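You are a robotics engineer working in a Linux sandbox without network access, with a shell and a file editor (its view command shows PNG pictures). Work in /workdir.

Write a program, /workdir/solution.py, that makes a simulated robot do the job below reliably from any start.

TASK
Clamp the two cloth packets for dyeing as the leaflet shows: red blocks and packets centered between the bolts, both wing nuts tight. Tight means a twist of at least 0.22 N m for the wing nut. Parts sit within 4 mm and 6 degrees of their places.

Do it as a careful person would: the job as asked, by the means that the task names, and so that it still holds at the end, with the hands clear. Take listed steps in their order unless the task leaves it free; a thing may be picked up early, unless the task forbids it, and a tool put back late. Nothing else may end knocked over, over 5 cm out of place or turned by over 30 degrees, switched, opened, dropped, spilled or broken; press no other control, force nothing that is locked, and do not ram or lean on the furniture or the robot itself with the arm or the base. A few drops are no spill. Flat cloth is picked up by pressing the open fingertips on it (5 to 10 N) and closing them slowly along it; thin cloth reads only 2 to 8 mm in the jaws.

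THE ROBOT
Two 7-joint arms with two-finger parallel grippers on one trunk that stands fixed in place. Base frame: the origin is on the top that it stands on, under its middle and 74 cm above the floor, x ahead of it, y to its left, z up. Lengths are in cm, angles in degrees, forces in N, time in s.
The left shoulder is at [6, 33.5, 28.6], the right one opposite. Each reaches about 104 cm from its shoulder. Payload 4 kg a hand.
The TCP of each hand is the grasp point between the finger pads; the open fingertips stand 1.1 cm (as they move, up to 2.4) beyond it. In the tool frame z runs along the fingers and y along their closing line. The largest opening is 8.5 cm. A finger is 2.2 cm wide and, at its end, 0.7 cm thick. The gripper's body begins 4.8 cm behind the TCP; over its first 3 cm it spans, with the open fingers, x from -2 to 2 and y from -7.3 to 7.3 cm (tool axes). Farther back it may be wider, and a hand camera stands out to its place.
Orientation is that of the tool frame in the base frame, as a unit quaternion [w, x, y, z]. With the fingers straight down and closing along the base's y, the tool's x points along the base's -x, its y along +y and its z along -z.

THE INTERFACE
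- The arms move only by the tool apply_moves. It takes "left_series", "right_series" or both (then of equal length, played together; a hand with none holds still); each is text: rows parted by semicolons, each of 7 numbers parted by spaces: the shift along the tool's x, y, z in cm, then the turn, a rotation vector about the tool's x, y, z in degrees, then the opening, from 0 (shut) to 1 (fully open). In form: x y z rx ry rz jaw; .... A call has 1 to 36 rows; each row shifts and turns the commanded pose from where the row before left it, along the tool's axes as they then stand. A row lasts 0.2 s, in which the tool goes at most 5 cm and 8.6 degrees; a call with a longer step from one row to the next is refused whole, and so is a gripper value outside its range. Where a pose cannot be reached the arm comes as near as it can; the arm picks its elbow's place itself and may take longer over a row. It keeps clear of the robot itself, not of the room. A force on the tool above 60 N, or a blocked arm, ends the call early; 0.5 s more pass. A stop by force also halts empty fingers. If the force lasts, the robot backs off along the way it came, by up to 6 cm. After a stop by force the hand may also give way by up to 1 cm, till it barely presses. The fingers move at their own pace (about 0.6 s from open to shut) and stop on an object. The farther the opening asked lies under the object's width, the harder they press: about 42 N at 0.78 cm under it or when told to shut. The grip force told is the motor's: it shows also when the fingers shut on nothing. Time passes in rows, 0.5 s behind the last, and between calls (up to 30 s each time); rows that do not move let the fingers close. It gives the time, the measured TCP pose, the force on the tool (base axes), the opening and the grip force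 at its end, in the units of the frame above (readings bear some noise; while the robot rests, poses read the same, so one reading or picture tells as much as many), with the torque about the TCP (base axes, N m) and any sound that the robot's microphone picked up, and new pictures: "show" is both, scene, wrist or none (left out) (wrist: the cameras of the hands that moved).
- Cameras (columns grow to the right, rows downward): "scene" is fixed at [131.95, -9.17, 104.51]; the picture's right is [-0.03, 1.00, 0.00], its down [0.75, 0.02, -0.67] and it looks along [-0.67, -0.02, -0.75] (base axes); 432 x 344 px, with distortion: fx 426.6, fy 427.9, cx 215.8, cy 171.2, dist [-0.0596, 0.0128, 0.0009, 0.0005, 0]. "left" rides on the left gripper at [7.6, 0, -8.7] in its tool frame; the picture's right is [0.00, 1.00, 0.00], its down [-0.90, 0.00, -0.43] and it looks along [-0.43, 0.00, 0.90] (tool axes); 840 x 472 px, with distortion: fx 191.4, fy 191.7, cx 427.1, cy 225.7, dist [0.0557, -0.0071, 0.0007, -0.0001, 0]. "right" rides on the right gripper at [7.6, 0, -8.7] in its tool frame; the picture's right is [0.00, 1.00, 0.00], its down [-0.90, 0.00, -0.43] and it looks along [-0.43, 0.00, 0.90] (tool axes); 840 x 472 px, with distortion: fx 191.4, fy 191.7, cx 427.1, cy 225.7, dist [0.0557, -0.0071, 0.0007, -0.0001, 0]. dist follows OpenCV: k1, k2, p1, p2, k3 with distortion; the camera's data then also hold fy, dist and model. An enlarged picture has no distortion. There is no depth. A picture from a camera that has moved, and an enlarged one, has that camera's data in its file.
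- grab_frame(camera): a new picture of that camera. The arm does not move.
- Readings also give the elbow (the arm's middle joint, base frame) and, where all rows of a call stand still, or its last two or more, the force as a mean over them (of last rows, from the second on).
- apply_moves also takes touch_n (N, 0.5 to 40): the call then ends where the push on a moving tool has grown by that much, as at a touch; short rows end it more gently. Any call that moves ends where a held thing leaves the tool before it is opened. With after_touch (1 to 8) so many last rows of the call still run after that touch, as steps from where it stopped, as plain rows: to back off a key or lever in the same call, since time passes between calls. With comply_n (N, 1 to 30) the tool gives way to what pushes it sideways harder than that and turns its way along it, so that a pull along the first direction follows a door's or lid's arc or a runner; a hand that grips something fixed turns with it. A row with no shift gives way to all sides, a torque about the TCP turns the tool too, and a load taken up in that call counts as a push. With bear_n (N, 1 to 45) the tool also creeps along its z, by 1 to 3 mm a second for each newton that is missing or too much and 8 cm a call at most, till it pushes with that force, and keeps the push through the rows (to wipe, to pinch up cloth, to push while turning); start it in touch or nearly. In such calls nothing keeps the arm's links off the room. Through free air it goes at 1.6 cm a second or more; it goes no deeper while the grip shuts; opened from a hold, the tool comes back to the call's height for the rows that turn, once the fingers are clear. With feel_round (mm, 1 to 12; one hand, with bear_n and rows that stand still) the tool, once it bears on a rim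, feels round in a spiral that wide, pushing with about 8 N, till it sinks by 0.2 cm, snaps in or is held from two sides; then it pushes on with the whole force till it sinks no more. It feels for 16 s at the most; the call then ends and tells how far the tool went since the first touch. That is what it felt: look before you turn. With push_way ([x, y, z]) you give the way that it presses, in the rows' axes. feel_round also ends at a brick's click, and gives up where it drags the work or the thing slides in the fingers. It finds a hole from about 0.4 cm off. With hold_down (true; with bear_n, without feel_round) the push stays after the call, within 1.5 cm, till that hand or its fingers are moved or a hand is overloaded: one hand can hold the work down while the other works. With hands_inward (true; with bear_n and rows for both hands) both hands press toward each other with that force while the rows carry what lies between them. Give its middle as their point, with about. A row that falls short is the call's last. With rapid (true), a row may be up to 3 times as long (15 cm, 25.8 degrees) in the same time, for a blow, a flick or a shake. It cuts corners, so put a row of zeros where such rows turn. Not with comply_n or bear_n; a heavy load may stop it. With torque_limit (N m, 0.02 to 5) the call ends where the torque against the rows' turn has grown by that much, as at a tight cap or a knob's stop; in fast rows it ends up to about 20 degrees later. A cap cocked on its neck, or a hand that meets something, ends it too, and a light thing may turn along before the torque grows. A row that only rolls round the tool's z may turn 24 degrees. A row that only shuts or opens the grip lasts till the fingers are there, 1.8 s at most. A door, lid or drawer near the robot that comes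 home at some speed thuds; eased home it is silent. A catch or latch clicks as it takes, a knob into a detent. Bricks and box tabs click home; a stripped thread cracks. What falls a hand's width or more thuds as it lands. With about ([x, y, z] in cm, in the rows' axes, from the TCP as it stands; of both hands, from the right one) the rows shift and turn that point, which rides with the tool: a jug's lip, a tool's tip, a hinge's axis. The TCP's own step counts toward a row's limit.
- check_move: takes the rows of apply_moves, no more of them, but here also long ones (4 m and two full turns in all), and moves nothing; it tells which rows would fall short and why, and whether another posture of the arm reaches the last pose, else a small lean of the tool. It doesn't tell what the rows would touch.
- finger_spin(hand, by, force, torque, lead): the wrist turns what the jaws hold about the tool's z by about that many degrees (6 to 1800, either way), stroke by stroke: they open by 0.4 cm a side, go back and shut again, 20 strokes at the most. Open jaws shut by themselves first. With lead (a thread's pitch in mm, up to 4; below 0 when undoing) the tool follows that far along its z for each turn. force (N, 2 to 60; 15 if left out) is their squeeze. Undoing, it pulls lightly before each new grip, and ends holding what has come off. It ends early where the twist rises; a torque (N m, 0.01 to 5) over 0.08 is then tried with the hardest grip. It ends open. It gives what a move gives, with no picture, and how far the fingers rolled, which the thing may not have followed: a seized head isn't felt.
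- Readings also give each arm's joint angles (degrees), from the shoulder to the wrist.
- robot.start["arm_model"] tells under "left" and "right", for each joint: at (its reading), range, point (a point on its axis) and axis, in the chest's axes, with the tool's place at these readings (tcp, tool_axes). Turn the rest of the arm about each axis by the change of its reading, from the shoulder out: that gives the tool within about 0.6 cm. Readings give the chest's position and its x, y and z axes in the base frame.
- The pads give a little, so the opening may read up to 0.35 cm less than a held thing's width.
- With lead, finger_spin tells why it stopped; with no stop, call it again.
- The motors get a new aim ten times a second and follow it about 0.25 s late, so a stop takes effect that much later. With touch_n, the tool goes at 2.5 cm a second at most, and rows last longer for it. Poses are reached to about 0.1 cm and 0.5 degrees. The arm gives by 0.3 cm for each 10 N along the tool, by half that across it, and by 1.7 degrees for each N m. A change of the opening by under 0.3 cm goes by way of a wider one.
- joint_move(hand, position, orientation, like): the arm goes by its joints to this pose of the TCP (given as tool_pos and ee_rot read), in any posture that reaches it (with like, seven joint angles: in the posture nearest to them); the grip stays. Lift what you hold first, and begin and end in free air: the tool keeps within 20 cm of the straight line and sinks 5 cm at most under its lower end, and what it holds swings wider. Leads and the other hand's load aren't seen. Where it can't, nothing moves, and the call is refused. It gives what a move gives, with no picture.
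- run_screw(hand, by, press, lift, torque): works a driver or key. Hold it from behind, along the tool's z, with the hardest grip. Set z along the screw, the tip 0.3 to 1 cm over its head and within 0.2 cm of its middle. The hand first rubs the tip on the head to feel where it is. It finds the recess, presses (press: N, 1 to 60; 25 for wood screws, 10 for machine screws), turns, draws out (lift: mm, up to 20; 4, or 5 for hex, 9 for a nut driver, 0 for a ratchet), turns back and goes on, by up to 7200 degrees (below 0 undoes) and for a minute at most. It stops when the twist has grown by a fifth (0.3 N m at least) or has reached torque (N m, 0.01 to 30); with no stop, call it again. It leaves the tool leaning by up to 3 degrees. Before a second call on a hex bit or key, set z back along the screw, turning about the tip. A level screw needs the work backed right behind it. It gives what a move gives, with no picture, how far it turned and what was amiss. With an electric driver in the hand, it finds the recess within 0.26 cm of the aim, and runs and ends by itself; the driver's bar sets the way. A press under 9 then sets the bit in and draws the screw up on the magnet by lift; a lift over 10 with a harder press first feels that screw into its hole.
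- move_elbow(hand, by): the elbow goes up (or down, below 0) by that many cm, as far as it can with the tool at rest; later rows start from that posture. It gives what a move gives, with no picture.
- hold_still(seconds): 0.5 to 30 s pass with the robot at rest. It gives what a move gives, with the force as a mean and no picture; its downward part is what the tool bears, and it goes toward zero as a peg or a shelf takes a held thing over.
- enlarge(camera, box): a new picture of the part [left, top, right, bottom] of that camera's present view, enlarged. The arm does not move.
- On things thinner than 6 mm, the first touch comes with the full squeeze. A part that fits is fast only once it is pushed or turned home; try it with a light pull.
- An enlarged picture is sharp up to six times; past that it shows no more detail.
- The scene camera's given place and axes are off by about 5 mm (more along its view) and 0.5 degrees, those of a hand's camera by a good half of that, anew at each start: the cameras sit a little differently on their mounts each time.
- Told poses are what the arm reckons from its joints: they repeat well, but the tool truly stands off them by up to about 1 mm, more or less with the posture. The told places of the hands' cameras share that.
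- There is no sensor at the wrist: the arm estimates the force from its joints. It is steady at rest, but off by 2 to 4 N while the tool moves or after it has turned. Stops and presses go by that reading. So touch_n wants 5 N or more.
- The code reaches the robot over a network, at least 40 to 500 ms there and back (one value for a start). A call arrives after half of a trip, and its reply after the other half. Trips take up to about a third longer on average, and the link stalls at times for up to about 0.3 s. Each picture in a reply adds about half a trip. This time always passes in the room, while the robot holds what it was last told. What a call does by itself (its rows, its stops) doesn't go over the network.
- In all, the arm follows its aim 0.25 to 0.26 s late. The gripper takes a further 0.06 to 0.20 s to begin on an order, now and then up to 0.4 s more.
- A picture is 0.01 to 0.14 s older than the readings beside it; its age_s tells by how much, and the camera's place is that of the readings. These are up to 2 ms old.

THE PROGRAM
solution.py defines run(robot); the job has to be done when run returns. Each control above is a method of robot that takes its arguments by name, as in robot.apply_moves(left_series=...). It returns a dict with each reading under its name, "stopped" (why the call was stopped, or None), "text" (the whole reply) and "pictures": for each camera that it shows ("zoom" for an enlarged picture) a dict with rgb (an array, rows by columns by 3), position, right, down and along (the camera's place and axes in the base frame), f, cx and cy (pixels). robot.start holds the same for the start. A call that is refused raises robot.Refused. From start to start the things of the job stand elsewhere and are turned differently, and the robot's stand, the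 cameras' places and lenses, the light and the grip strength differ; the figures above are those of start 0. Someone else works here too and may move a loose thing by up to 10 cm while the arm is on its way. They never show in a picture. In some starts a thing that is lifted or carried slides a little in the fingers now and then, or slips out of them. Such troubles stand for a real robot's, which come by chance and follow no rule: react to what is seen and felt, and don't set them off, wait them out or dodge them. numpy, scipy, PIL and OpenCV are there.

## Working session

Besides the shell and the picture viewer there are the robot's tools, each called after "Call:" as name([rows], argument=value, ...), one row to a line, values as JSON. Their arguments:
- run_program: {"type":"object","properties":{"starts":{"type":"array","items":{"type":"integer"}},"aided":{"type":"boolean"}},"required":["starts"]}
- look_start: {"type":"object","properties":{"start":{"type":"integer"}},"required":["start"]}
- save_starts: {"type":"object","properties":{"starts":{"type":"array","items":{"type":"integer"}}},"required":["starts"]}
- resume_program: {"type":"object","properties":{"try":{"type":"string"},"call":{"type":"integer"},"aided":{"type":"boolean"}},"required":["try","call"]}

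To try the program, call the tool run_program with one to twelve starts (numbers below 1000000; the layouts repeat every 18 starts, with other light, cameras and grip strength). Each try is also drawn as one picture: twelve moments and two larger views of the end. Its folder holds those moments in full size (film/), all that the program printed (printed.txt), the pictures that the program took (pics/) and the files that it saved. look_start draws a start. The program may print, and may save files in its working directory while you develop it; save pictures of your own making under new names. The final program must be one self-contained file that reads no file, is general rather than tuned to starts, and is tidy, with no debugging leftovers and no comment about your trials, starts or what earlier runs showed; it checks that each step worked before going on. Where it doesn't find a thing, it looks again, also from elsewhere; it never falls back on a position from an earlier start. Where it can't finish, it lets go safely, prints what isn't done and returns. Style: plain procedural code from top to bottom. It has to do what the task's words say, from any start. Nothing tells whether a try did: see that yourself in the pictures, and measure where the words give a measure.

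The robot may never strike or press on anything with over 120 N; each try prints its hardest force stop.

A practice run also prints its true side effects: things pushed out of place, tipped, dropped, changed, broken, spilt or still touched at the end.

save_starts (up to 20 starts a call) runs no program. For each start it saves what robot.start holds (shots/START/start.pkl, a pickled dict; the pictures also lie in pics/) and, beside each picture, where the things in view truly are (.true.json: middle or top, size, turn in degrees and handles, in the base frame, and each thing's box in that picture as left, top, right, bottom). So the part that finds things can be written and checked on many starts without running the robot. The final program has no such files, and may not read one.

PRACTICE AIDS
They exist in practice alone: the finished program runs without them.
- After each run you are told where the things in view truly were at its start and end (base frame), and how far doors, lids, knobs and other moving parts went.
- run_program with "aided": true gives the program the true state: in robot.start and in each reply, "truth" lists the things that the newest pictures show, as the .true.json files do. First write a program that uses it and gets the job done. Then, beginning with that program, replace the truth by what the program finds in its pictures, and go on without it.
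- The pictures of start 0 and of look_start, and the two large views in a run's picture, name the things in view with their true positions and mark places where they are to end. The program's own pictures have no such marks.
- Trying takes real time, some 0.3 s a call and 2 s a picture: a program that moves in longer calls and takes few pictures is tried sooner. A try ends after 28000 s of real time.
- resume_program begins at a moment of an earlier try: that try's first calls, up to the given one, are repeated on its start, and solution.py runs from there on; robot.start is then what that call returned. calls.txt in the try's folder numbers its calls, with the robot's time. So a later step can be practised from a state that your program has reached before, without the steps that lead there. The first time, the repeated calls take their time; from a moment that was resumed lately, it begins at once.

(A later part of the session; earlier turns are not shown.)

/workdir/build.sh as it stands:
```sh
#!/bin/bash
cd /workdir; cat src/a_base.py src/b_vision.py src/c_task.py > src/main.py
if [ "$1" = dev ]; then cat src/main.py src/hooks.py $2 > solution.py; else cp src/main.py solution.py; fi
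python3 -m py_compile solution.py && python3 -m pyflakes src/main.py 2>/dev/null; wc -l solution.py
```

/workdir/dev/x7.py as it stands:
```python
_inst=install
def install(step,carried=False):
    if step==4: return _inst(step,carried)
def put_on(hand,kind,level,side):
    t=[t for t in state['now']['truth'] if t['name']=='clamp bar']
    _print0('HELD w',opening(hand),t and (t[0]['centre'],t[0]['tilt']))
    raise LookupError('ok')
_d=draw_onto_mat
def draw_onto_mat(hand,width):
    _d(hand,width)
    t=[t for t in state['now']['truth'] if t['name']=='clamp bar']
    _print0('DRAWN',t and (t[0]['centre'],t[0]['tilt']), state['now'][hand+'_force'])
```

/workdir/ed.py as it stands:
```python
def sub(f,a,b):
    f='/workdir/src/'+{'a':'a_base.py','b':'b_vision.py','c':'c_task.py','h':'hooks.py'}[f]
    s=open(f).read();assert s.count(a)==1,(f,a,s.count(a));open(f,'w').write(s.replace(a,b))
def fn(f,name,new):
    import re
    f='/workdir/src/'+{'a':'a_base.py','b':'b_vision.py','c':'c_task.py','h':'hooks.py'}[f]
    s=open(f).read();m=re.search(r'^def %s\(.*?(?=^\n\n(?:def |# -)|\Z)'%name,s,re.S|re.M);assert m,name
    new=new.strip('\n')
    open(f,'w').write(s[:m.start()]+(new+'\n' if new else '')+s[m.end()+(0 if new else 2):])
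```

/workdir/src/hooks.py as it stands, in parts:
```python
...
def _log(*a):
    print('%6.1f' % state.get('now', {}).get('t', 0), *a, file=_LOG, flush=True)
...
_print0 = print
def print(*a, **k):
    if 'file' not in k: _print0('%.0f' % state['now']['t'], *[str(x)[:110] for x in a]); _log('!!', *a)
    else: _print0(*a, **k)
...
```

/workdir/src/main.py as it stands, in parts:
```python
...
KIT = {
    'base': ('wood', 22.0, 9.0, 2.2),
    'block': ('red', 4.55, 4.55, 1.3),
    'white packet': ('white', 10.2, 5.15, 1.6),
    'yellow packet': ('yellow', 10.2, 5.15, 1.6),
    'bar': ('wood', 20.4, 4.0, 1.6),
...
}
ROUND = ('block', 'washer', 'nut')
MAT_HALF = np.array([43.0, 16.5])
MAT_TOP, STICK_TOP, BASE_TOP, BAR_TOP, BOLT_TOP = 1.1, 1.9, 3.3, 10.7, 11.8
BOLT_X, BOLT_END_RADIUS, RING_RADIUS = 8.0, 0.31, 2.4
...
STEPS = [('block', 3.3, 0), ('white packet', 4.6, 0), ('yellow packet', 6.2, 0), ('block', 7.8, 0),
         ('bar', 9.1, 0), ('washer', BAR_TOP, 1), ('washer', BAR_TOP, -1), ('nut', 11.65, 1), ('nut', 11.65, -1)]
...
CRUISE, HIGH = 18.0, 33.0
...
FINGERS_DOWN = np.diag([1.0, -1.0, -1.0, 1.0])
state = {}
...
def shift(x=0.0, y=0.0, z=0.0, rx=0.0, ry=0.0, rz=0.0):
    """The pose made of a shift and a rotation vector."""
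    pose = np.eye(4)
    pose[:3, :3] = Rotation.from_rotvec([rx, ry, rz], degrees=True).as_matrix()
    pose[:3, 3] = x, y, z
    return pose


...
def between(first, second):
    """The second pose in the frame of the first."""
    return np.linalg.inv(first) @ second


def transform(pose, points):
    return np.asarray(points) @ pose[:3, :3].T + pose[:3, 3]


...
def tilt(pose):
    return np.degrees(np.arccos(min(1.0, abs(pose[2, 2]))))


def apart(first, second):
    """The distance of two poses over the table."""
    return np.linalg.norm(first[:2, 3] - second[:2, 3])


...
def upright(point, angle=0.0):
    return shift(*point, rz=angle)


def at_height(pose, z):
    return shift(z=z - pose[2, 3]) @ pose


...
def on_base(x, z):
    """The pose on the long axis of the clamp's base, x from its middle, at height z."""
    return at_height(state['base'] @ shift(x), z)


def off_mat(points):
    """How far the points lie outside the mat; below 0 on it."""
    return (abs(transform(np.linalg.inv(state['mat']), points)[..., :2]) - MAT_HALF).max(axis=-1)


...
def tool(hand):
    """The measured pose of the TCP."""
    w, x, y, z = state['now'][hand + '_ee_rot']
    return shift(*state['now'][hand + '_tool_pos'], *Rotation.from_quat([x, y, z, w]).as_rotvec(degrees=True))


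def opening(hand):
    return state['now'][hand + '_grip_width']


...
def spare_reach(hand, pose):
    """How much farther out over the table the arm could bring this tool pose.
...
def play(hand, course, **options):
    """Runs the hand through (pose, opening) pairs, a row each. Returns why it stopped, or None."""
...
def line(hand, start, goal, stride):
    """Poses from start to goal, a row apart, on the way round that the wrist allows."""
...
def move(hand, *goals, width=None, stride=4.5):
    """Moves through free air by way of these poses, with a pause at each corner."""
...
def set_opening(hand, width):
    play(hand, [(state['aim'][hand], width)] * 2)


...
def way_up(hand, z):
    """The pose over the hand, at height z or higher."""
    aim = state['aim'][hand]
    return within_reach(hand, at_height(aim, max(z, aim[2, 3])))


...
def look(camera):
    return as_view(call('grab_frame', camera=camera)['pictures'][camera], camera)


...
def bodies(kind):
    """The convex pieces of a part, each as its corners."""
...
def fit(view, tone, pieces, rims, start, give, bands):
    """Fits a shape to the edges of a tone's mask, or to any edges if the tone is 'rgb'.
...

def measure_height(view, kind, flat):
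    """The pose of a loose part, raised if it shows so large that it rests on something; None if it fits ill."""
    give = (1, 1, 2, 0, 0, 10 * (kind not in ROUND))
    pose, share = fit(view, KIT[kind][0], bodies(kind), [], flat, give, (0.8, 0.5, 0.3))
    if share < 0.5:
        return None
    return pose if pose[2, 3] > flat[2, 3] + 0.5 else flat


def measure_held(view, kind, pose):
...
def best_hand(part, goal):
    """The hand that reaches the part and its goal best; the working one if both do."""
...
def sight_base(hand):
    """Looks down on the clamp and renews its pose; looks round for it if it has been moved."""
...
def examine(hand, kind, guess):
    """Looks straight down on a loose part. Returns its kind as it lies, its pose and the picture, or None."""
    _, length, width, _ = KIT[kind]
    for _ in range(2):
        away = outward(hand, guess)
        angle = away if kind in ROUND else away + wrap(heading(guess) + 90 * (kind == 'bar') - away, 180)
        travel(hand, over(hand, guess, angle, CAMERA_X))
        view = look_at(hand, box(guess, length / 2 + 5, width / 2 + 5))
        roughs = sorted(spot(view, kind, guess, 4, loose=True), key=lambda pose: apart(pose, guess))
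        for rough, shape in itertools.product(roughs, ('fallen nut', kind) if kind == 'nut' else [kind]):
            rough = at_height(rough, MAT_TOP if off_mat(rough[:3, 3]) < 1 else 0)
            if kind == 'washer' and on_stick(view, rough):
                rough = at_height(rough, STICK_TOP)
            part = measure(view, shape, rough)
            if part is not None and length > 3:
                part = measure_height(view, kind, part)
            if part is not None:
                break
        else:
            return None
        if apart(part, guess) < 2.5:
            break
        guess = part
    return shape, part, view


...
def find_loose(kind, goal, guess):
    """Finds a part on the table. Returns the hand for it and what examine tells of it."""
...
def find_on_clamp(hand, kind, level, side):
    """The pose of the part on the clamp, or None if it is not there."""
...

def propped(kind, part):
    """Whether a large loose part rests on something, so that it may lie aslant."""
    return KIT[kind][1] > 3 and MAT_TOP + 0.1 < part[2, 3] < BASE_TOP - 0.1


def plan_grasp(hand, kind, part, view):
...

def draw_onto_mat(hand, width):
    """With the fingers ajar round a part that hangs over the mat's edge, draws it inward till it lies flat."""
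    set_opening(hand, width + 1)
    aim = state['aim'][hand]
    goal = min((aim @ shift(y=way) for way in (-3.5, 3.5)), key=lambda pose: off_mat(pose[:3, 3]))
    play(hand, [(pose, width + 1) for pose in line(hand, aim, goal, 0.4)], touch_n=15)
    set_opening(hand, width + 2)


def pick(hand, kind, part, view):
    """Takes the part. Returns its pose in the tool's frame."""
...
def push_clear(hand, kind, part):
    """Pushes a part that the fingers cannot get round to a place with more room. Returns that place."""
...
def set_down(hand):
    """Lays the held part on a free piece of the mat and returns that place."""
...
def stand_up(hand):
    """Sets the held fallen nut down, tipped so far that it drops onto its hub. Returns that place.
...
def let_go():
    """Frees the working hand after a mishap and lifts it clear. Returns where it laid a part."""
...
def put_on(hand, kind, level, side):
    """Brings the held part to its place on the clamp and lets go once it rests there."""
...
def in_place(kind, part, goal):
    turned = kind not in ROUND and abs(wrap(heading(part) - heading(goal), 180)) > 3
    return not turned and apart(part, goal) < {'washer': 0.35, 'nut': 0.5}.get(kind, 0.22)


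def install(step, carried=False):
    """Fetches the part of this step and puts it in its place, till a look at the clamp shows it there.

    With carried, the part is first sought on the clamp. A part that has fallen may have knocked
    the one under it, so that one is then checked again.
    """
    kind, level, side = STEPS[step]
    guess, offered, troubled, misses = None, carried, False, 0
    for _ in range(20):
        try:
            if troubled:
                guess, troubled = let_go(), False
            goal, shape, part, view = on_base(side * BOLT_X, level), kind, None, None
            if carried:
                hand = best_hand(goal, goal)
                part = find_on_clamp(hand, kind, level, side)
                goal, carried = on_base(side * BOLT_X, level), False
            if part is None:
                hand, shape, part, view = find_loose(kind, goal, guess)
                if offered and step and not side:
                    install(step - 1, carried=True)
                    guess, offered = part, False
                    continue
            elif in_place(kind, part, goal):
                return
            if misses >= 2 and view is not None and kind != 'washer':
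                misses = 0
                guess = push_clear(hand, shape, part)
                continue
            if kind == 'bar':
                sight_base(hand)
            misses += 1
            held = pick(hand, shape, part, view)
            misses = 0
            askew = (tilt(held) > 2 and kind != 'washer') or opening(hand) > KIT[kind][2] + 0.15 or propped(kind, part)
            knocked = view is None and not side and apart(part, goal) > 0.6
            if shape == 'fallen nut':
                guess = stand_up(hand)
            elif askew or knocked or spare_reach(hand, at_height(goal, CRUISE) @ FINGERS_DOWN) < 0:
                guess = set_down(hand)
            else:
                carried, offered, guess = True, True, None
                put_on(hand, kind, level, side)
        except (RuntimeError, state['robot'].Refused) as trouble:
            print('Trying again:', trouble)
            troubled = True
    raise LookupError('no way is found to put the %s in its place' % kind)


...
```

View /workdir/view/a.png

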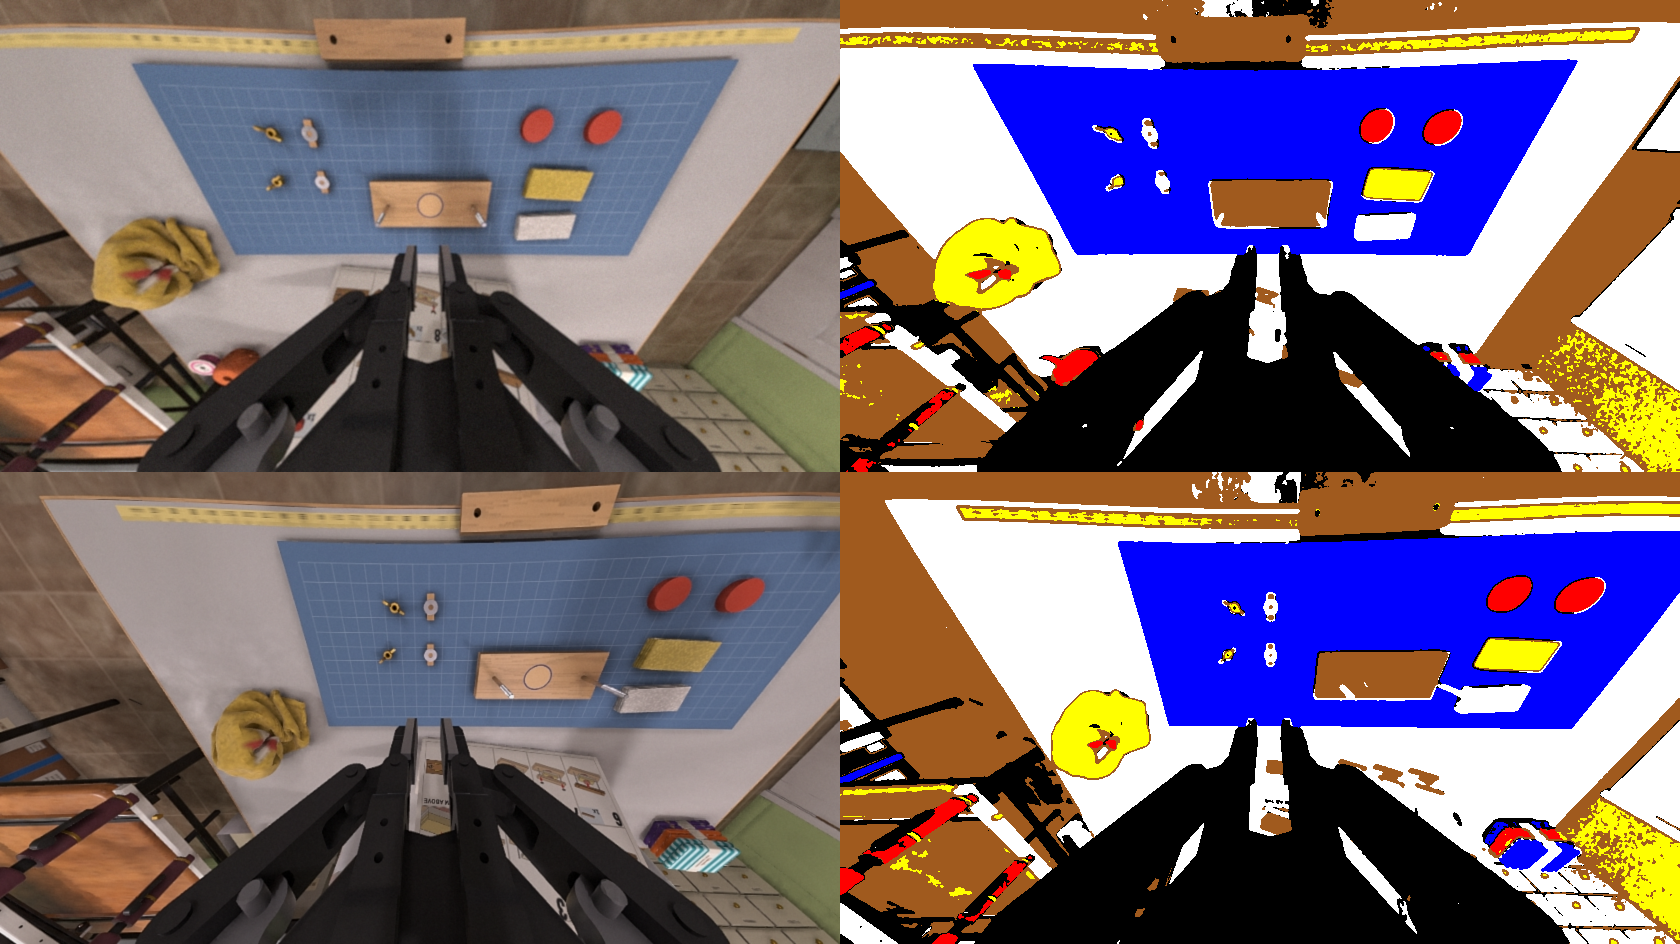

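```bash
cd /workdir && cat > e.py <<'E'
from ed import *
fn('b','measure_height','''
def measure_height(view, kind, flat):
    """The pose of a loose part, raised if it shows so large that it rests on another; None if it fits ill."""
    give = (1, 1, 2, 0, 0, 10 * (kind not in ROUND))
    pose, share = fit(view, KIT[kind][0], bodies(kind), [], flat, give, (0.8, 0.5, 0.3))
    if share < 0.5:
        return None
    return pose if pose[2, 3] > flat[2, 3] + 0.5 and off_mat(flat[:3, 3]) < -2 else flat
''')
sub('c',"if part is not None and length > 3:","if part is not None and kind in STACK:")
sub('a',"ROUND = ('block', 'washer', 'nut')\n","ROUND = ('block', 'washer', 'nut')\nSTACK = ('block', 'white packet', 'yellow packet')\n")
fn('c','propped','''
def propped(kind, part):
    """Whether a loose part rests on another, so that it may lie aslant."""
    return kind in STACK and MAT_TOP + 0.1 < part[2, 3] < BASE_TOP - 0.1
''')
fn('c','draw_onto_mat','''
def draw_onto_mat(hand, width):
    """Draws the gripped part that hangs over the mat's edge up that edge, and lets it settle flat."""
    aim = state['aim'][hand]
    steps = [shift(*way * state['mat'][:2, axis], 1.8) for way in (-3.2, 3.2) for axis in (0, 1)]
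    goal = min((step @ aim for step in steps), key=lambda pose: off_mat(pose[:3, 3]))
    play(hand, [(pose, 0) for pose in line(hand, aim, goal, 0.4)], touch_n=20)
    set_opening(hand, width + 2)
''')
fn('c','install','''
def install(step, carried=False):
    """Fetches the part of this step and puts it in its place, till a look at the clamp shows it there.

    With carried, the part is first sought on the clamp. A part that has fallen may have knocked
    the one under it, so that one is then checked again.
    """
    kind, level, side = STEPS[step]
    guess, offered, troubled, missed = None, carried, False, []
    for _ in range(20):
        try:
            if troubled:
                laid, troubled = let_go(), False
                guess = guess if laid is None else laid
            goal, shape, part, view = on_base(side * BOLT_X, level), kind, None, None
            if carried:
                hand = best_hand(goal, goal)
                part = find_on_clamp(hand, kind, level, side)
                goal, carried = on_base(side * BOLT_X, level), False
            if part is None:
                hand, shape, part, view = find_loose(kind, goal, guess)
                guess = part
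                if offered and step and not side:
                    install(step - 1, carried=True)
                    offered = False
                    continue
                if kind != 'washer' and sum(apart(part, other) < 0.8 for other in missed) >= 2:
                    missed = []
                    guess = push_clear(hand, shape, part)
                    continue
            elif in_place(kind, part, goal):
                return
            if kind == 'bar':
                sight_base(hand)
            missed.append(part)
            held = pick(hand, shape, part, view)
            missed = []
            askew = (tilt(held) > 2 and kind != 'washer') or opening(hand) > KIT[kind][2] + 0.15 or propped(kind, part)
            knocked = view is None and kind in STACK and apart(part, goal) > 0.6
            if shape == 'fallen nut':
                guess = stand_up(hand)
            elif askew or knocked or spare_reach(hand, at_height(goal, CRUISE) @ FINGERS_DOWN) < 0:
                guess = set_down(hand)
            else:
                carried, offered, guess = True, True, None
                put_on(hand, kind, level, side)
        except (RuntimeError, state['robot'].Refused) as trouble:
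            print('Trying again:', trouble)
            troubled = True
    raise LookupError('no way is found to put the %s in its place' % kind)
''')
E
python3 e.py; ./build.sh dev dev/x7.py; awk 'length>120' src/main.py
```

```text
1556 solution.py
```

Call:
run_program(starts=[602,620,638,656,674], aided=true)

```text
start 602: the program ran to its end; ended at 143 s after 67 calls; force stops 0; side effects: none; picture: runs/048_start602/film.png
truly, at the start (base frame, cm): resist block middle [64.5, -22.2, 1.8], turned -144.0 degrees; cloth packet middle [46.5, -28.0, 1.9], turned 93.0 degrees; cloth packet middle [55.0, -28.0, 1.9], turned 86.0 degrees; resist block middle [64.0, -32.5, 1.8], turned 90.0 degrees; clamp bar middle [72.6, 3.7, 1.7], turned -91.0 degrees; steel washer middle [63.5, 15.0, 2.0], turned 90.0 degrees; steel washer middle [55.5, 15.0, 2.0], turned 90.0 degrees; wing nut middle [63.4, 21.1, 2.2], turned 61.0 degrees; wing nut middle [55.5, 23.0, 2.2], turned 130.0 degrees; clamp base middle [51.5, -5.0, 6.4], turned 90.0 degrees; clamp leaflet middle [23.3, -2.9, 13.3], turned 83.0 degrees; project board middle [55.5, -5.0, 1.0], turned 90.0 degrees
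truly, at the end (base frame, cm): resist block middle [64.5, -22.2, 1.8], turned -144.0 degrees; cloth packet middle [46.5, -28.0, 1.9], turned 93.0 degrees; cloth packet middle [55.0, -28.0, 1.9], turned 86.0 degrees; resist block middle [64.0, -32.5, 1.8], turned 90.0 degrees; clamp bar middle [62.6, -3.5, 1.9], turned -91.0 degrees; steel washer middle [63.5, 15.0, 2.0], turned 90.0 degrees; steel washer middle [55.5, 15.0, 2.0], turned 90.0 degrees; wing nut middle [63.4, 21.1, 2.2], turned 61.0 degrees; wing nut middle [55.5, 23.0, 2.2], turned 130.0 degrees; yellow t-shirt middle [37.7, 52.1, 3.2], its own corners (two of the hem, then the upper outer ends) [[45.6, 52.5, 0.1], [38.4, 51.7, 0.1], [32.8, 61.9, 0.1], [43.2, 44.4, 0.1]], the middle of its top edge [29.3, 54.3, 0.5], 20% lying open
DRAWN ([68.9, 3.8, 1.9], 0) [1.3, 1.1, 0.0]
104 Trying again: the bar lay aslant on the edge of the mat
HELD w 4.0 ([68.8, 3.8, 5.7], 0)
125 Gave up: ok. Not done: bar, washer, washer, nut, nut, tightening the nuts.

start 620: the program ran to its end; ended at 134 s after 65 calls; force stops 0; side effects: none; picture: runs/048_start620/film.png
truly, at the start (base frame, cm): resist block middle [64.5, -22.2, 1.8], turned -144.0 degrees; cloth packet middle [46.5, -28.0, 1.9], turned 93.0 degrees; cloth packet middle [55.0, -28.0, 1.9], turned 86.0 degrees; resist block middle [64.0, -32.5, 1.8], turned 90.0 degrees; clamp bar middle [72.6, 3.7, 1.7], turned -91.0 degrees; steel washer middle [63.5, 15.0, 2.0], turned 90.0 degrees; steel washer middle [55.5, 15.0, 2.0], turned 90.0 degrees; wing nut middle [63.4, 21.1, 2.2], turned 61.0 degrees; wing nut middle [55.5, 23.0, 2.2], turned 130.0 degrees; clamp leaflet middle [23.3, -2.9, 13.3], turned 83.0 degrees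; clamp base middle [51.5, -5.0, 6.4], turned 90.0 degrees; project board middle [55.5, -5.0, 1.0], turned 90.0 degrees; yellow t-shirt middle [37.7, 52.1, 3.2], its own corners (two of the hem, then the upper outer ends) [[45.6, 52.6, 0.1], [38.4, 51.7, 0.1], [32.7, 61.9, 0.1], [43.2, 44.4, 0.1]], the middle of its top edge [29.3, 54.3, 0.5], 20% lying open
truly, at the end (base frame, cm): resist block middle [64.5, -22.2, 1.8], turned -144.0 degrees; cloth packet middle [46.5, -28.0, 1.9], turned 93.0 degrees; cloth packet middle [55.0, -28.0, 1.9], turned 86.0 degrees; resist block middle [64.0, -32.5, 1.8], turned 90.0 degrees; clamp bar middle [48.5, 20.5, 1.9], turned -92.0 degrees; steel washer middle [63.5, 15.0, 2.0], turned 90.0 degrees; steel washer middle [55.5, 15.0, 2.0], turned 90.0 degrees; wing nut middle [63.4, 21.1, 2.2], turned 61.0 degrees; wing nut middle [55.5, 23.0, 2.2], turned 130.0 degrees; yellow t-shirt middle [37.7, 52.1, 3.2], its own corners (two of the hem, then the upper outer ends) [[45.6, 52.6, 0.1], [38.4, 51.7, 0.1], [32.7, 61.9, 0.1], [43.2, 44.4, 0.1]], the middle of its top edge [29.3, 54.3, 0.5], 20% lying open
DRAWN ([69.2, 3.8, 1.9], 0) [0.9, 1.1, -0.4]
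96 Trying again: the bar lay aslant on the edge of the mat
HELD w 4.0 ([69.2, 3.8, 5.7], 0)
116 Gave up: ok. Not done: bar, washer, washer, nut, nut, tightening the nuts.

start 638: the program ran to its end; ended at 115 s after 53 calls; force stops 0; side effects: none; picture: runs/048_start638/film.png
truly, at the start (base frame, cm): resist block middle [64.5, -22.2, 1.8], turned -144.0 degrees; cloth packet middle [46.5, -28.0, 1.9], turned 93.0 degrees; cloth packet middle [55.0, -28.0, 1.9], turned 86.0 degrees; resist block middle [64.0, -32.5, 1.8], turned 90.0 degrees; clamp bar middle [72.6, 3.7, 1.7], turned -91.0 degrees; steel washer middle [63.5, 15.0, 2.0], turned 90.0 degrees; steel washer middle [55.5, 15.0, 2.0], turned 90.0 degrees; wing nut middle [63.4, 21.1, 2.2], turned 61.0 degrees; wing nut middle [55.5, 23.0, 2.2], turned 130.0 degrees; clamp base middle [51.5, -5.0, 6.4], turned 90.0 degrees; clamp leaflet middle [23.3, -2.9, 13.3], turned 83.0 degrees; project board middle [55.5, -5.0, 1.0], turned 90.0 degrees
truly, at the end (base frame, cm): resist block middle [64.5, -22.2, 1.8], turned -144.0 degrees; cloth packet middle [46.5, -28.0, 1.9], turned 93.0 degrees; cloth packet middle [55.0, -28.0, 1.9], turned 86.0 degrees; resist block middle [64.0, -32.5, 1.8], turned 90.0 degrees; clamp bar middle [49.0, 19.4, 1.9], turned -91.0 degrees; steel washer middle [63.5, 15.0, 2.0], turned 90.0 degrees; steel washer middle [55.5, 15.0, 2.0], turned 90.0 degrees; wing nut middle [63.4, 21.1, 2.2], turned 61.0 degrees; wing nut middle [55.5, 23.0, 2.2], turned 130.0 degrees; yellow t-shirt middle [37.7, 52.1, 3.2], its own corners (two of the hem, then the upper outer ends) [[45.6, 52.6, 0.1], [38.4, 51.7, 0.1], [32.7, 61.9, 0.1], [43.2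, 44.4, 0.1]], the middle of its top edge [29.3, 54.3, 0.5], 20% lying open
DRAWN ([69.0, 3.8, 1.9], 0) [-1.0, -1.5, -0.4]
74 Trying again: the bar lay aslant on the edge of the mat
HELD w 4.0 ([69.1, 3.7, 5.7], 0)
96 Gave up: ok. Not done: bar, washer, washer, nut, nut, tightening the nuts.

start 656: the program ran to its end; ended at 154 s after 78 calls; force stops 0; side effects: none; picture: runs/048_start656/film.png
truly, at the start (base frame, cm): resist block middle [64.5, -22.2, 1.8], turned -144.0 degrees; cloth packet middle [46.5, -28.0, 1.9], turned 93.0 degrees; cloth packet middle [55.0, -28.0, 1.9], turned 86.0 degrees; resist block middle [64.0, -32.5, 1.8], turned 90.0 degrees; clamp bar middle [72.6, 3.7, 1.7], turned -91.0 degrees; steel washer middle [63.5, 15.0, 2.0], turned 90.0 degrees; steel washer middle [55.5, 15.0, 2.0], turned 90.0 degrees; wing nut middle [63.4, 21.1, 2.2], turned 61.0 degrees; wing nut middle [55.5, 23.0, 2.2], turned 130.0 degrees; clamp base middle [51.5, -5.0, 6.4], turned 90.0 degrees; clamp leaflet middle [23.3, -2.9, 13.3], turned 83.0 degrees; project board middle [55.5, -5.0, 1.0], turned 90.0 degrees
truly, at the end (base frame, cm): resist block middle [64.5, -22.2, 1.8], turned -144.0 degrees; cloth packet middle [46.5, -28.0, 1.9], turned 93.0 degrees; cloth packet middle [55.0, -28.0, 1.9], turned 86.0 degrees; resist block middle [64.0, -32.5, 1.8], turned 90.0 degrees; clamp bar middle [64.1, 0.0, 1.9], turned -97.0 degrees; steel washer middle [63.5, 15.0, 2.0], turned 90.0 degrees; steel washer middle [55.5, 15.0, 2.0], turned 90.0 degrees; wing nut middle [63.4, 21.1, 2.2], turned 61.0 degrees; wing nut middle [55.5, 23.0, 2.2], turned 130.0 degrees; yellow t-shirt middle [37.7, 52.1, 3.2],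 its own corners (two of the hem, then the upper outer ends) [[45.6, 52.6, 0.1], [38.4, 51.7, 0.1], [32.7, 61.9, 0.1], [43.2, 44.4, 0.1]], the middle of its top edge [29.3, 54.3, 0.5], 20% lying open
DRAWN ([69.2, 3.8, 1.9], 0) [0.6, -0.6, -0.1]
100 Trying again: the bar lay aslant on the edge of the mat
113 Trying again: the bar is no longer where it was
HELD w 4.0 ([62.7, 2.1, 5.7], 0)
135 Gave up: ok. Not done: bar, washer, washer, nut, nut, tightening the nuts.

start 674: the program ran to its end; ended at 109 s after 54 calls; force stops 0; side effects: none; picture: runs/048_start674/film.png
truly, at the start (base frame, cm): resist block middle [64.5, -22.2, 1.8], turned -144.0 degrees; cloth packet middle [46.5, -28.0, 1.9], turned 93.0 degrees; cloth packet middle [55.0, -28.0, 1.9], turned 86.0 degrees; resist block middle [64.0, -32.5, 1.8], turned 90.0 degrees; clamp bar middle [72.6, 3.7, 1.7], turned -91.0 degrees; steel washer middle [63.5, 15.0, 2.0], turned 90.0 degrees; steel washer middle [55.5, 15.0, 2.0], turned 90.0 degrees; wing nut middle [63.4, 21.1, 2.2], turned 61.0 degrees; wing nut middle [55.5, 23.0, 2.2], turned 130.0 degrees; clamp base middle [51.5, -5.0, 6.4], turned 90.0 degrees; project board middle [55.5, -5.0, 1.0], turned 90.0 degrees; clamp leaflet middle [23.3, -2.9, 13.3], turned 83.0 degrees
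truly, at the end (base frame, cm): resist block middle [64.5, -22.2, 1.8], turned -144.0 degrees; cloth packet middle [46.5, -28.0, 1.9], turned 93.0 degrees; cloth packet middle [55.0, -28.0, 1.9], turned 86.0 degrees; resist block middle [64.0, -32.5, 1.8], turned 90.0 degrees; clamp bar middle [63.5, -2.1, 1.9], turned -90.0 degrees; steel washer middle [63.5, 15.0, 2.0], turned 90.0 degrees; steel washer middle [55.5, 15.0, 2.0], turned 90.0 degrees; wing nut middle [63.4, 21.1, 2.2], turned 61.0 degrees; wing nut middle [55.5, 23.0, 2.2], turned 130.0 degrees; yellow t-shirt middle [37.7, 52.1, 3.2], its own corners (two of the hem, then the upper outer ends) [[45.6, 52.6, 0.1], [38.4, 51.7, 0.1], [32.7, 61.9, 0.1], [43.2, 44.4, 0.1]], the middle of its top edge [29.3, 54.3, 0.5], 20% lying open
DRAWN ([68.7, 3.7, 1.9], 0) [0.8, 0.5, -0.2]
72 Trying again: the bar lay aslant on the edge of the mat
HELD w 3.99 ([68.7, 3.7, 5.5], 0)
92 Gave up: ok. Not done: bar, washer, washer, nut, nut, tightening the nuts.
```

```bash
cd /workdir && for s in 601 604 608; do echo "=== $s"; awk '/== install \(5/,/== install \(7/' runs/046_start$s/log.txt | grep -A16 "plan_grasp (.* washer \[[^ ]* [^ ]* 1.10" | grep "plan_grasp\|touch_n': [51]\|#.* 2  D.* w [0-3]\|washer(\|!!" | sed 's/Tz.*J [-0-9 ]*//; s/the force on.*//' | cut -c1-130; done | head -90
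```

```text
=== 601
 483.1 plan_grasp (right washer [56.93 12.62 1.10|h0.0 t0.0] view274) -> (D[56.80 12.15 3.87|h75.0 t8.0] 3.00)  c0.0
 493.1    #278 r 10 {'touch_n': 5} D[56.84 12.21 3.55|h75.1 t8.0] w 2.96 F [-0.7, -0.9, 1.1] stopped in row 8 (right hand): 
 494.4    #279 r 2  D[56.83 12.23 3.60|h75.1 t8.0] w 2.2 F [-1.2, 0.1, 0.7] 
 494.4         truth washer(56.9 12.6 1.2 y98.0 t0)
 495.8    #280 r 3 {'touch_n': 10} D[56.84 12.21 4.48|h75.1 t8.0] w 2.2 F [0.5, -0.2, -0.8] 
 495.8         truth washer(56.9 12.5 2.1 y98.0 t0)
 497.0    #281 r 2  D[56.75 12.17 7.25|h75.1 t8.1] w 2.2 F [-0.3, -0.4, -0.8] 
 497.0         truth washer(56.8 12.5 4.9 y98.0 t0)
 501.3         truth washer(48.3 0.5 13.1 y61.0 t0)
 548.2 plan_grasp (left washer [62.79 3.94 1.10|h0.0 t0.0] view312) -> (D[62.36 4.19 3.87|h-30.0 t8.0] 3.00)  c0.0
 557.2    #317 l 10 {'touch_n': 5} D[62.33 4.24 3.58|h-30.2 t8.0] w 2.96 F [-1.0, 0.7, 1.9] stopped in row 7 (left hand): 
 558.6    #318 l 2  D[62.37 4.16 3.75|h-30.2 t7.8] w 2.16 F [-1.3, -0.3, 3.1] 
 558.6         truth washer(62.8 4.0 1.3 y75.0 t3)
 560.0    #319 l 3 {'touch_n': 10} D[62.32 4.28 4.00|h-30.2 t8.0] w 1.96 F [1.0, 0.0, 0.9] stopped in row 3 (left hand): the held 
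 560.0         truth washer(62.8 4.1 1.2 y76.0 t0)
 560.0 !! Trying again: the washer does not come free
 561.5    #320 l 2  D[62.33 4.27 4.04|h-30.2 t8.0] w 3.48 F [1.0, 0.4, 0.3] 
 566.4 plan_grasp (left washer [62.83 4.08 1.10|h0.0 t0.0] view324) -> (D[62.40 4.32 3.87|h-30.0 t8.0] 3.00)  c0.0
 574.6    #328 l 10 {'touch_n': 5} D[62.45 4.31 3.60|h-30.2 t8.1] w 2.96 F [-2.4, -0.5, 1.2] stopped in row 8 (left hand): 
 576.1    #329 l 2  D[62.44 4.26 3.68|h-30.2 t8.0] w 2.2 F [-0.5, -2.4, 1.3] 
 576.1         truth washer(62.8 4.1 1.2 y77.0 t1)
 577.6    #330 l 3 {'touch_n': 10} D[62.41 4.39 4.24|h-30.1 t8.2] w 2.04 F [0.6, 0.8, 1.0] stopped in row 3 (left hand): the held 
 577.6         truth washer(62.8 4.2 1.2 y77.0 t0)
 577.6 !! Trying again: the washer does not come free
 579.0    #331 l 2  D[62.38 4.37 4.19|h-30.2 t8.3] w 3.52 F [-0.3, 0.3, 1.2] 
 583.5 plan_grasp (left washer [62.80 4.24 1.10|h0.0 t0.0] view335) -> (D[62.37 4.48 3.87|h-30.0 t8.0] 3.00)  c0.0
 591.7    #339 l 10 {'touch_n': 5} D[62.35 4.50 3.56|h-30.1 t8.4] w 3.04 F [-2.0, -1.2, -0.3] stopped in row 8 (left hand): 
 593.1    #340 l 2  D[62.37 4.47 3.65|h-30.1 t8.2] w 2.2 F [-1.5, -2.0, 3.0] 
 593.1         truth washer(62.8 4.3 1.2 y78.0 t1)
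 594.4    #341 l 3 {'touch_n': 10} D[62.39 4.44 4.47|h-30.1 t8.4] w 2.2 F [0.5, 0.5, -0.7] 
 594.4         truth washer(62.8 4.2 2.0 y78.0 t1)
 595.5    #342 l 2  D[62.38 4.47 7.41|h-30.1 t8.2] w 2.2 F [2.7, -0.7, -2.1] 
 595.5         truth washer(62.8 4.3 5.0 y78.0 t1)
 599.4         truth washer(48.8 -10.1 13.1 y63.0 t0)
=== 604
 344.2 plan_grasp (right washer [62.07 3.16 1.10|h0.0 t0.0] view186) -> (D[61.65 2.92 3.87|h30.0 t8.0] 3.00)  c0.0
 352.5    #190 r 10 {'touch_n': 5} D[61.66 2.94 3.57|h30.1 t8.1] w 3.04 F [-0.6, -0.3, 1.0] stopped in row 5 (right hand): 
 354.1    #191 r 2  D[61.70 2.98 3.74|h30.1 t8.1] w 2.08 F [-0.9, 0.4, 1.7] 
 354.1         truth washer(62.0 3.2 1.2 y131.0 t0)
 354.1 !! Trying again: the fingers did not close well on the washer
 355.5    #192 r 2  D[61.60 2.97 3.53|h30.1 t8.1] w 3.55 F [-0.1, -0.1, -0.8] 
 360.4 plan_grasp (right washer [61.98 3.31 1.10|h0.0 t0.0] view196) -> (D[61.56 3.07 3.87|h30.0 t8.0] 3.00)  c0.0
 368.9    #200 r 10 {'touch_n': 5} D[61.56 3.03 3.58|h30.1 t8.2] w 2.94 F [-0.7, 0.1, 1.3] stopped in row 7 (right hand): 
 370.3    #201 r 2  D[61.67 3.01 3.75|h30.0 t8.0] w 2.18 F [0.2, -0.9, 2.3] 
 370.3         truth washer(62.0 3.2 1.3 y133.0 t3)
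 371.7    #202 r 3 {'touch_n': 10} D[61.45 3.11 3.93|h30.1 t8.3] w 1.95 F [-0.7, 0.3, 1.0] stopped in row 3 (right hand): the held
 371.7         truth washer(61.9 3.3 1.2 y133.0 t0)
 371.7 !! Trying again: the washer does not come free
 373.3    #203 r 2  D[61.47 3.11 3.97|h30.1 t8.2] w 3.49 F [-0.4, 0.3, 0.8] 
 378.4 plan_grasp (right washer [61.88 3.42 1.10|h0.0 t0.0] view207) -> (D[61.46 3.17 3.87|h30.0 t8.0] 3.00)  c0.0
 386.9    #211 r 10 {'touch_n': 5} D[61.46 3.13 3.60|h30.0 t8.4] w 2.94 F [-0.4, -0.3, 0.3] stopped in row 6 (right hand): 
 388.3    #212 r 2  D[61.52 3.16 3.79|h30.0 t8.2] w 2.05 F [0.2, -0.4, 1.4] 
 388.3         truth washer(61.9 3.4 1.2 y136.0 t0)
 388.3 !! Trying again: the fingers did not close well on the washer
 389.7    #213 r 2  D[61.44 3.12 3.58|h30.0 t8.2] w 3.58 F [-0.2, 0.5, -1.1] 
 394.7 plan_grasp (right washer [61.92 3.43 1.10|h0.0 t0.0] view217) -> (D[61.49 3.19 3.87|h30.0 t8.0] 3.00)  c0.0
 403.1    #221 r 10 {'touch_n': 5} D[61.48 3.21 3.59|h30.1 t8.3] w 3.01 F [-0.1, -0.8, 0.6] stopped in row 7 (right hand): 
 404.5    #222 r 2  D[61.56 3.20 3.68|h30.1 t8.3] w 2.21 F [2.1, -1.1, 0.7] 
 404.5         truth washer(61.9 3.4 1.2 y138.0 t1)
 405.9    #223 r 3 {'touch_n': 10} D[61.44 3.26 4.46|h30.1 t8.3] w 2.21 F [0.0, 0.6, -0.4] 
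 405.9         truth washer(61.8 3.5 2.0 y138.0 t1)
 407.1    #224 r 2  D[61.52 3.26 7.39|h30.1 t8.2] w 2.21 F [-0.7, 1.4, 1.0] 
 407.1         truth washer(61.9 3.5 4.9 y138.0 t1)
 410.8         truth washer(48.4 0.6 13.1 y146.0 t1)
 475.6 plan_grasp (right washer [61.42 -12.40 1.10|h0.0 t0.0] view264) -> (D[60.95 -12.53 3.87|h15.0 t8.0] 3.00)  c0.0
 483.8    #268 r 10 {'touch_n': 5} D[60.95 -12.43 3.56|h15.1 t8.1] w 3.01 F [-0.7, -0.7, 0.8] stopped in row 8 (right hand): 
 485.2    #269 r 2  D[61.06 -12.48 3.75|h15.0 t8.1] w 2.08 F [0.6, -1.7, 1.7] 
 485.2         truth washer(61.4 -12.5 1.2 y43.0 t0)
 485.2 !! Trying again: the fingers did not close well on the washer
 486.6    #270 r 2  D[60.93 -12.46 3.56|h15.0 t8.5] w 3.55 F [0.1, -1.1, -1.2] 
 486.6         truth washer(51.5 3.0 10.7 y147.0 t0)
 491.2 plan_grasp (right washer [61.41 -12.36 1.10|h0.0 t0.0] view274) -> (D[60.94 -12.49 3.87|h15.0 t8.0] 3.00)  c0.0
 499.5    #278 r 10 {'touch_n': 5} D[60.94 -12.48 3.59|h15.2 t8.1] w 3.04 F [-0.2, 0.1, 0.6] stopped in row 8 (right hand): 
 500.9    #279 r 2  D[60.95 -12.49 3.64|h15.2 t8.1] w 2.21 F [0.6, 0.0, 1.3] 
 500.9         truth washer(61.4 -12.4 1.2 y40.0 t0)
 502.3    #280 r 3 {'touch_n': 10} D[61.02 -12.49 4.48|h15.2 t8.2] w 2.21 F [-0.5, 0.2, -0.5] 
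 502.3         truth washer(61.5 -12.4 2.0 y40.0 t0)
 503.5    #281 r 2  D[60.94 -12.53 7.37|h15.2 t8.2] w 2.21 F [-0.7, 0.7, -0.9] 
 503.5         truth washer(61.4 -12.4 4.9 y40.0 t0)
 507.1         truth washer(47.9 -14.7 13.2 y49.0 t0)
=== 608
 414.2 plan_grasp (left washer [61.68 5.90 1.10|h0.0 t0.0] view226) -> (D[61.26 6.14 3.87|h-30.0 t8.0] 3.00)  c0.0
 422.3    #230 l 10 {'touch_n': 5} D[61.24 6.24 3.57|h-29.7 t8.0] w 2.95 F [-0.7, -0.4, 1.3] stopped in row 7 (left hand): 
 423.9    #231 l 2  D[61.34 6.20 3.82|h-29.9 t7.8] w 1.83 F [-1.1, 0.4, -0.2] stopped in row 2 (left hand): the held thing left th
 423.9         truth washer(61.7 5.8 1.2 y52.0 t0)
 423.9 !! Trying again: the fingers did not close well on the washer
 425.5    #232 l 2  D[61.34 6.20 3.79|h-29.9 t7.8] w 3.28 F [-0.1, -0.1, -0.9] 
 425.5         truth washer(61.7 5.9 1.2 y52.0 t0)
 430.1 plan_grasp (left washer [61.70 5.93 1.10|h0.0 t0.0] view236) -> (D[61.28 6.18 3.87|h-30.0 t8.0] 3.00)  c0.0
```

```bash
cd /workdir && cat > dev/x8.py <<'E'
_inst=install
_cur=[None]
def rel():
    B=[t for t in state['now']['truth'] if t['name']=='clamp base']
    b=upright([*B[0]['centre'][:2],0],B[0]['yaw']) if B else at_height(state['base'],0)
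    return ' '.join('%s(%.1f %.1f z%.1f)'%(t['name'][-5:],*transform(np.linalg.inv(b),t['centre'])) for t in state['now']['truth'] if t['name'] in ('resist block','cloth packet'))
def install(step,carried=False):
    if step>4: raise LookupError('ok '+rel())
    if carried: _print0('  recheck',step)
    else: _cur[0]=step
    return _inst(step,carried)
_carry=carry
_done=[]
def carry(hand,goal,side):
    if _cur[0]!=3 or _done: return _carry(hand,goal,side)
    _done.append(1)
    held=state['held'][1]
    s=np.sign(between(state['base'],tool(hand))[1,3])
    def at(y,z):
        p=goal.copy(); p[:3,3]=transform(at_height(state['base'],0),[0.5,s*y,z])-(goal@held)[:3,3]+goal[:3,3]; return p
    move(hand,way_up(hand,12),at(11,12),at(11,5.4),at(7,5.4),stride=2)
    play(hand,[(p,0) for p in line(hand,at(7,5.4),at(4.6,5.4),0.3)],touch_n=20)
    move(hand,at(11,5.4),stride=1)
    set_opening(hand,7); state['held']=None; look(hand); _print0('KNOCKED',rel())
    raise RuntimeError('dropped')
_sd=set_down
def set_down(hand):
    _print0('  set down',state['held'][0]); return _sd(hand)
_pr=print
def print(*a,**k):
    if 'file' in k: return _pr(*a,**k)
    _log('!!',*a); _print0(' '.join(str(x) for x in a)[:150])
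E
./build.sh dev dev/x8.py
```

```text
1576 solution.py
```

Call:
run_program(starts=[604,607], aided=true)

```text
start 604: the program ran to its end; ended at 459 s after 229 calls; force stops 0; side effects: none; picture: runs/049_start604/film.png
truly, at the start (base frame, cm): resist block middle [63.5, -24.0, 1.8], turned 90.0 degrees; cloth packet middle [45.4, -27.3, 1.9], turned -75.0 degrees; cloth packet middle [55.0, -28.0, 1.9], turned 86.0 degrees; resist block middle [64.0, -32.5, 1.8], turned 90.0 degrees; clamp bar middle [71.2, -6.5, 1.9], turned -94.0 degrees; steel washer middle [63.5, 15.0, 2.0], turned 90.0 degrees; steel washer middle [55.5, 15.0, 2.0], turned 90.0 degrees; wing nut middle [63.5, 23.0, 2.2], turned 110.0 degrees; wing nut middle [55.5, 23.0, 2.2], turned 130.0 degrees; clamp leaflet middle [25.3, 1.8, 13.3], turned 94.0 degrees; clamp base middle [51.5, -5.0, 6.4], turned 90.0 degrees; project board middle [55.5, -5.0, 1.0], turned 90.0 degrees
truly, at the end (base frame, cm): resist block middle [51.5, -5.0, 3.9], turned -135.0 degrees; cloth packet middle [51.5, -5.0, 5.4], turned 90.0 degrees; cloth packet middle [51.7, -4.9, 7.0], turned 90.0 degrees; resist block middle [51.6, -4.9, 8.4], turned -119.0 degrees; clamp bar middle [51.5, -5.0, 9.9], turned -90.0 degrees; steel washer middle [63.5, 15.0, 2.0], turned 90.0 degrees; steel washer middle [55.5, 15.0, 2.0], turned 90.0 degrees; wing nut middle [63.5, 23.0, 2.2], turned 110.0 degrees; wing nut middle [55.5, 23.0, 2.2], turned 130.0 degrees; yellow t-shirt middle [37.7, 52.1, 3.2], its own corners (two of the hem, then the upper outer ends) [[45.6, 52.6, 0.1], [38.4, 51.7, 0.1], [32.7, 61.9, 0.1], [43.2, 44.4, 0.1]], the middle of its top edge [29.3, 54.3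, 0.5], 20% lying open
KNOCKED block(-0.0 1.6 z3.9) acket(0.1 1.5 z5.4) acket(0.1 1.6 z7.0) block(0.4 -10.9 z1.8)
Trying again: dropped
  recheck 2
  set down yellow packet
  recheck 1
  set down white packet
  recheck 0
  set down block
Gave up: ok block(0.0 0.0 z3.9) acket(0.0 0.0 z5.4) acket(0.1 -0.2 z7.0) block(0.1 -0.1 z8.4). Not done: washer, washer, nut, nut, tightening the nuts

start 607: the program ran to its end; ended at 442 s after 220 calls; force stops 0; side effects: none; picture: runs/049_start607/film.png
truly, at the start (base frame, cm): resist block middle [42.1, -19.5, 1.8], turned 45.0 degrees; cloth packet middle [27.2, -10.3, 1.9], turned 48.0 degrees; cloth packet middle [33.2, -16.3, 1.9], turned 41.0 degrees; resist block middle [35.8, -27.2, 1.8], turned -11.0 degrees; clamp bar middle [55.3, -12.5, 1.9], turned 22.0 degrees; steel washer middle [69.7, 8.1, 2.0], turned 45.0 degrees; steel washer middle [64.0, 13.8, 2.0], turned 45.0 degrees; wing nut middle [76.0, 14.5, 2.2], turned -100.0 degrees; wing nut middle [69.7, 19.4, 2.2], turned 85.0 degrees; clamp leaflet middle [27.7, 19.1, 13.3], turned 46.0 degrees; clamp base middle [47.0, 2.5, 6.4], turned 45.0 degrees; project board middle [49.9, -0.4, 1.0], turned 45.0 degrees
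truly, at the end (base frame, cm): resist block middle [47.2, 2.6, 3.9], turned 105.0 degrees; cloth packet middle [47.1, 2.5, 5.4], turned 45.0 degrees; cloth packet middle [47.1, 2.6, 7.0], turned 45.0 degrees; resist block middle [47.2, 2.7, 8.4], turned 36.0 degrees; clamp bar middle [47.1, 2.5, 9.9], turned 45.0 degrees; steel washer middle [69.7, 8.1, 2.0], turned 45.0 degrees; steel washer middle [64.0, 13.8, 2.0], turned 45.0 degrees; wing nut middle [76.0, 14.5, 2.2], turned -100.0 degrees; wing nut middle [69.7, 19.4, 2.2], turned 85.0 degrees; yellow t-shirt middle [77.6, 52.6, 3.2], its own corners (two of the hem, then the upper outer ends) [[83.5, 47.3, 0.1], [77.8, 51.8, 0.1], [81.1, 63.0, 0.1], [76.1, 43.3, 0.1]], the middle of its top edge [73.3, 60.1, 0.5], 20% lying open; clamp leaflet middle [27.7, 19.1, 13.3], turned 46.0 degrees; yarn cake middle [51.3, 76.0, 3.0], turned 18.0 degrees
KNOCKED block(0.1 1.6 z3.9) acket(0.0 1.7 z5.4) acket(0.1 1.6 z7.0) block(0.5 -11.0 z1.8)
Trying again: dropped
  recheck 2
  set down yellow packet
  recheck 1
  set down white packet
  recheck 0
  set down block
Gave up: ok block(0.2 -0.1 z3.9) acket(0.1 -0.1 z5.4) acket(0.1 0.0 z7.0) block(0.3 -0.0 z8.4). Not done: washer, washer, nut, nut, tightening the nut
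```

```bash
cd /workdir && ./build.sh && awk 'length>120' solution.py | head && wc -l solution.py && python3 -c "import ast;ast.parse(open('solution.py').read())" && grep -n -i -E "debug|truth|open\(|imwrite|pickle|dev|hook|start [0-9]" solution.py | head -20
```

```text
1467 solution.py
1467 solution.py
```

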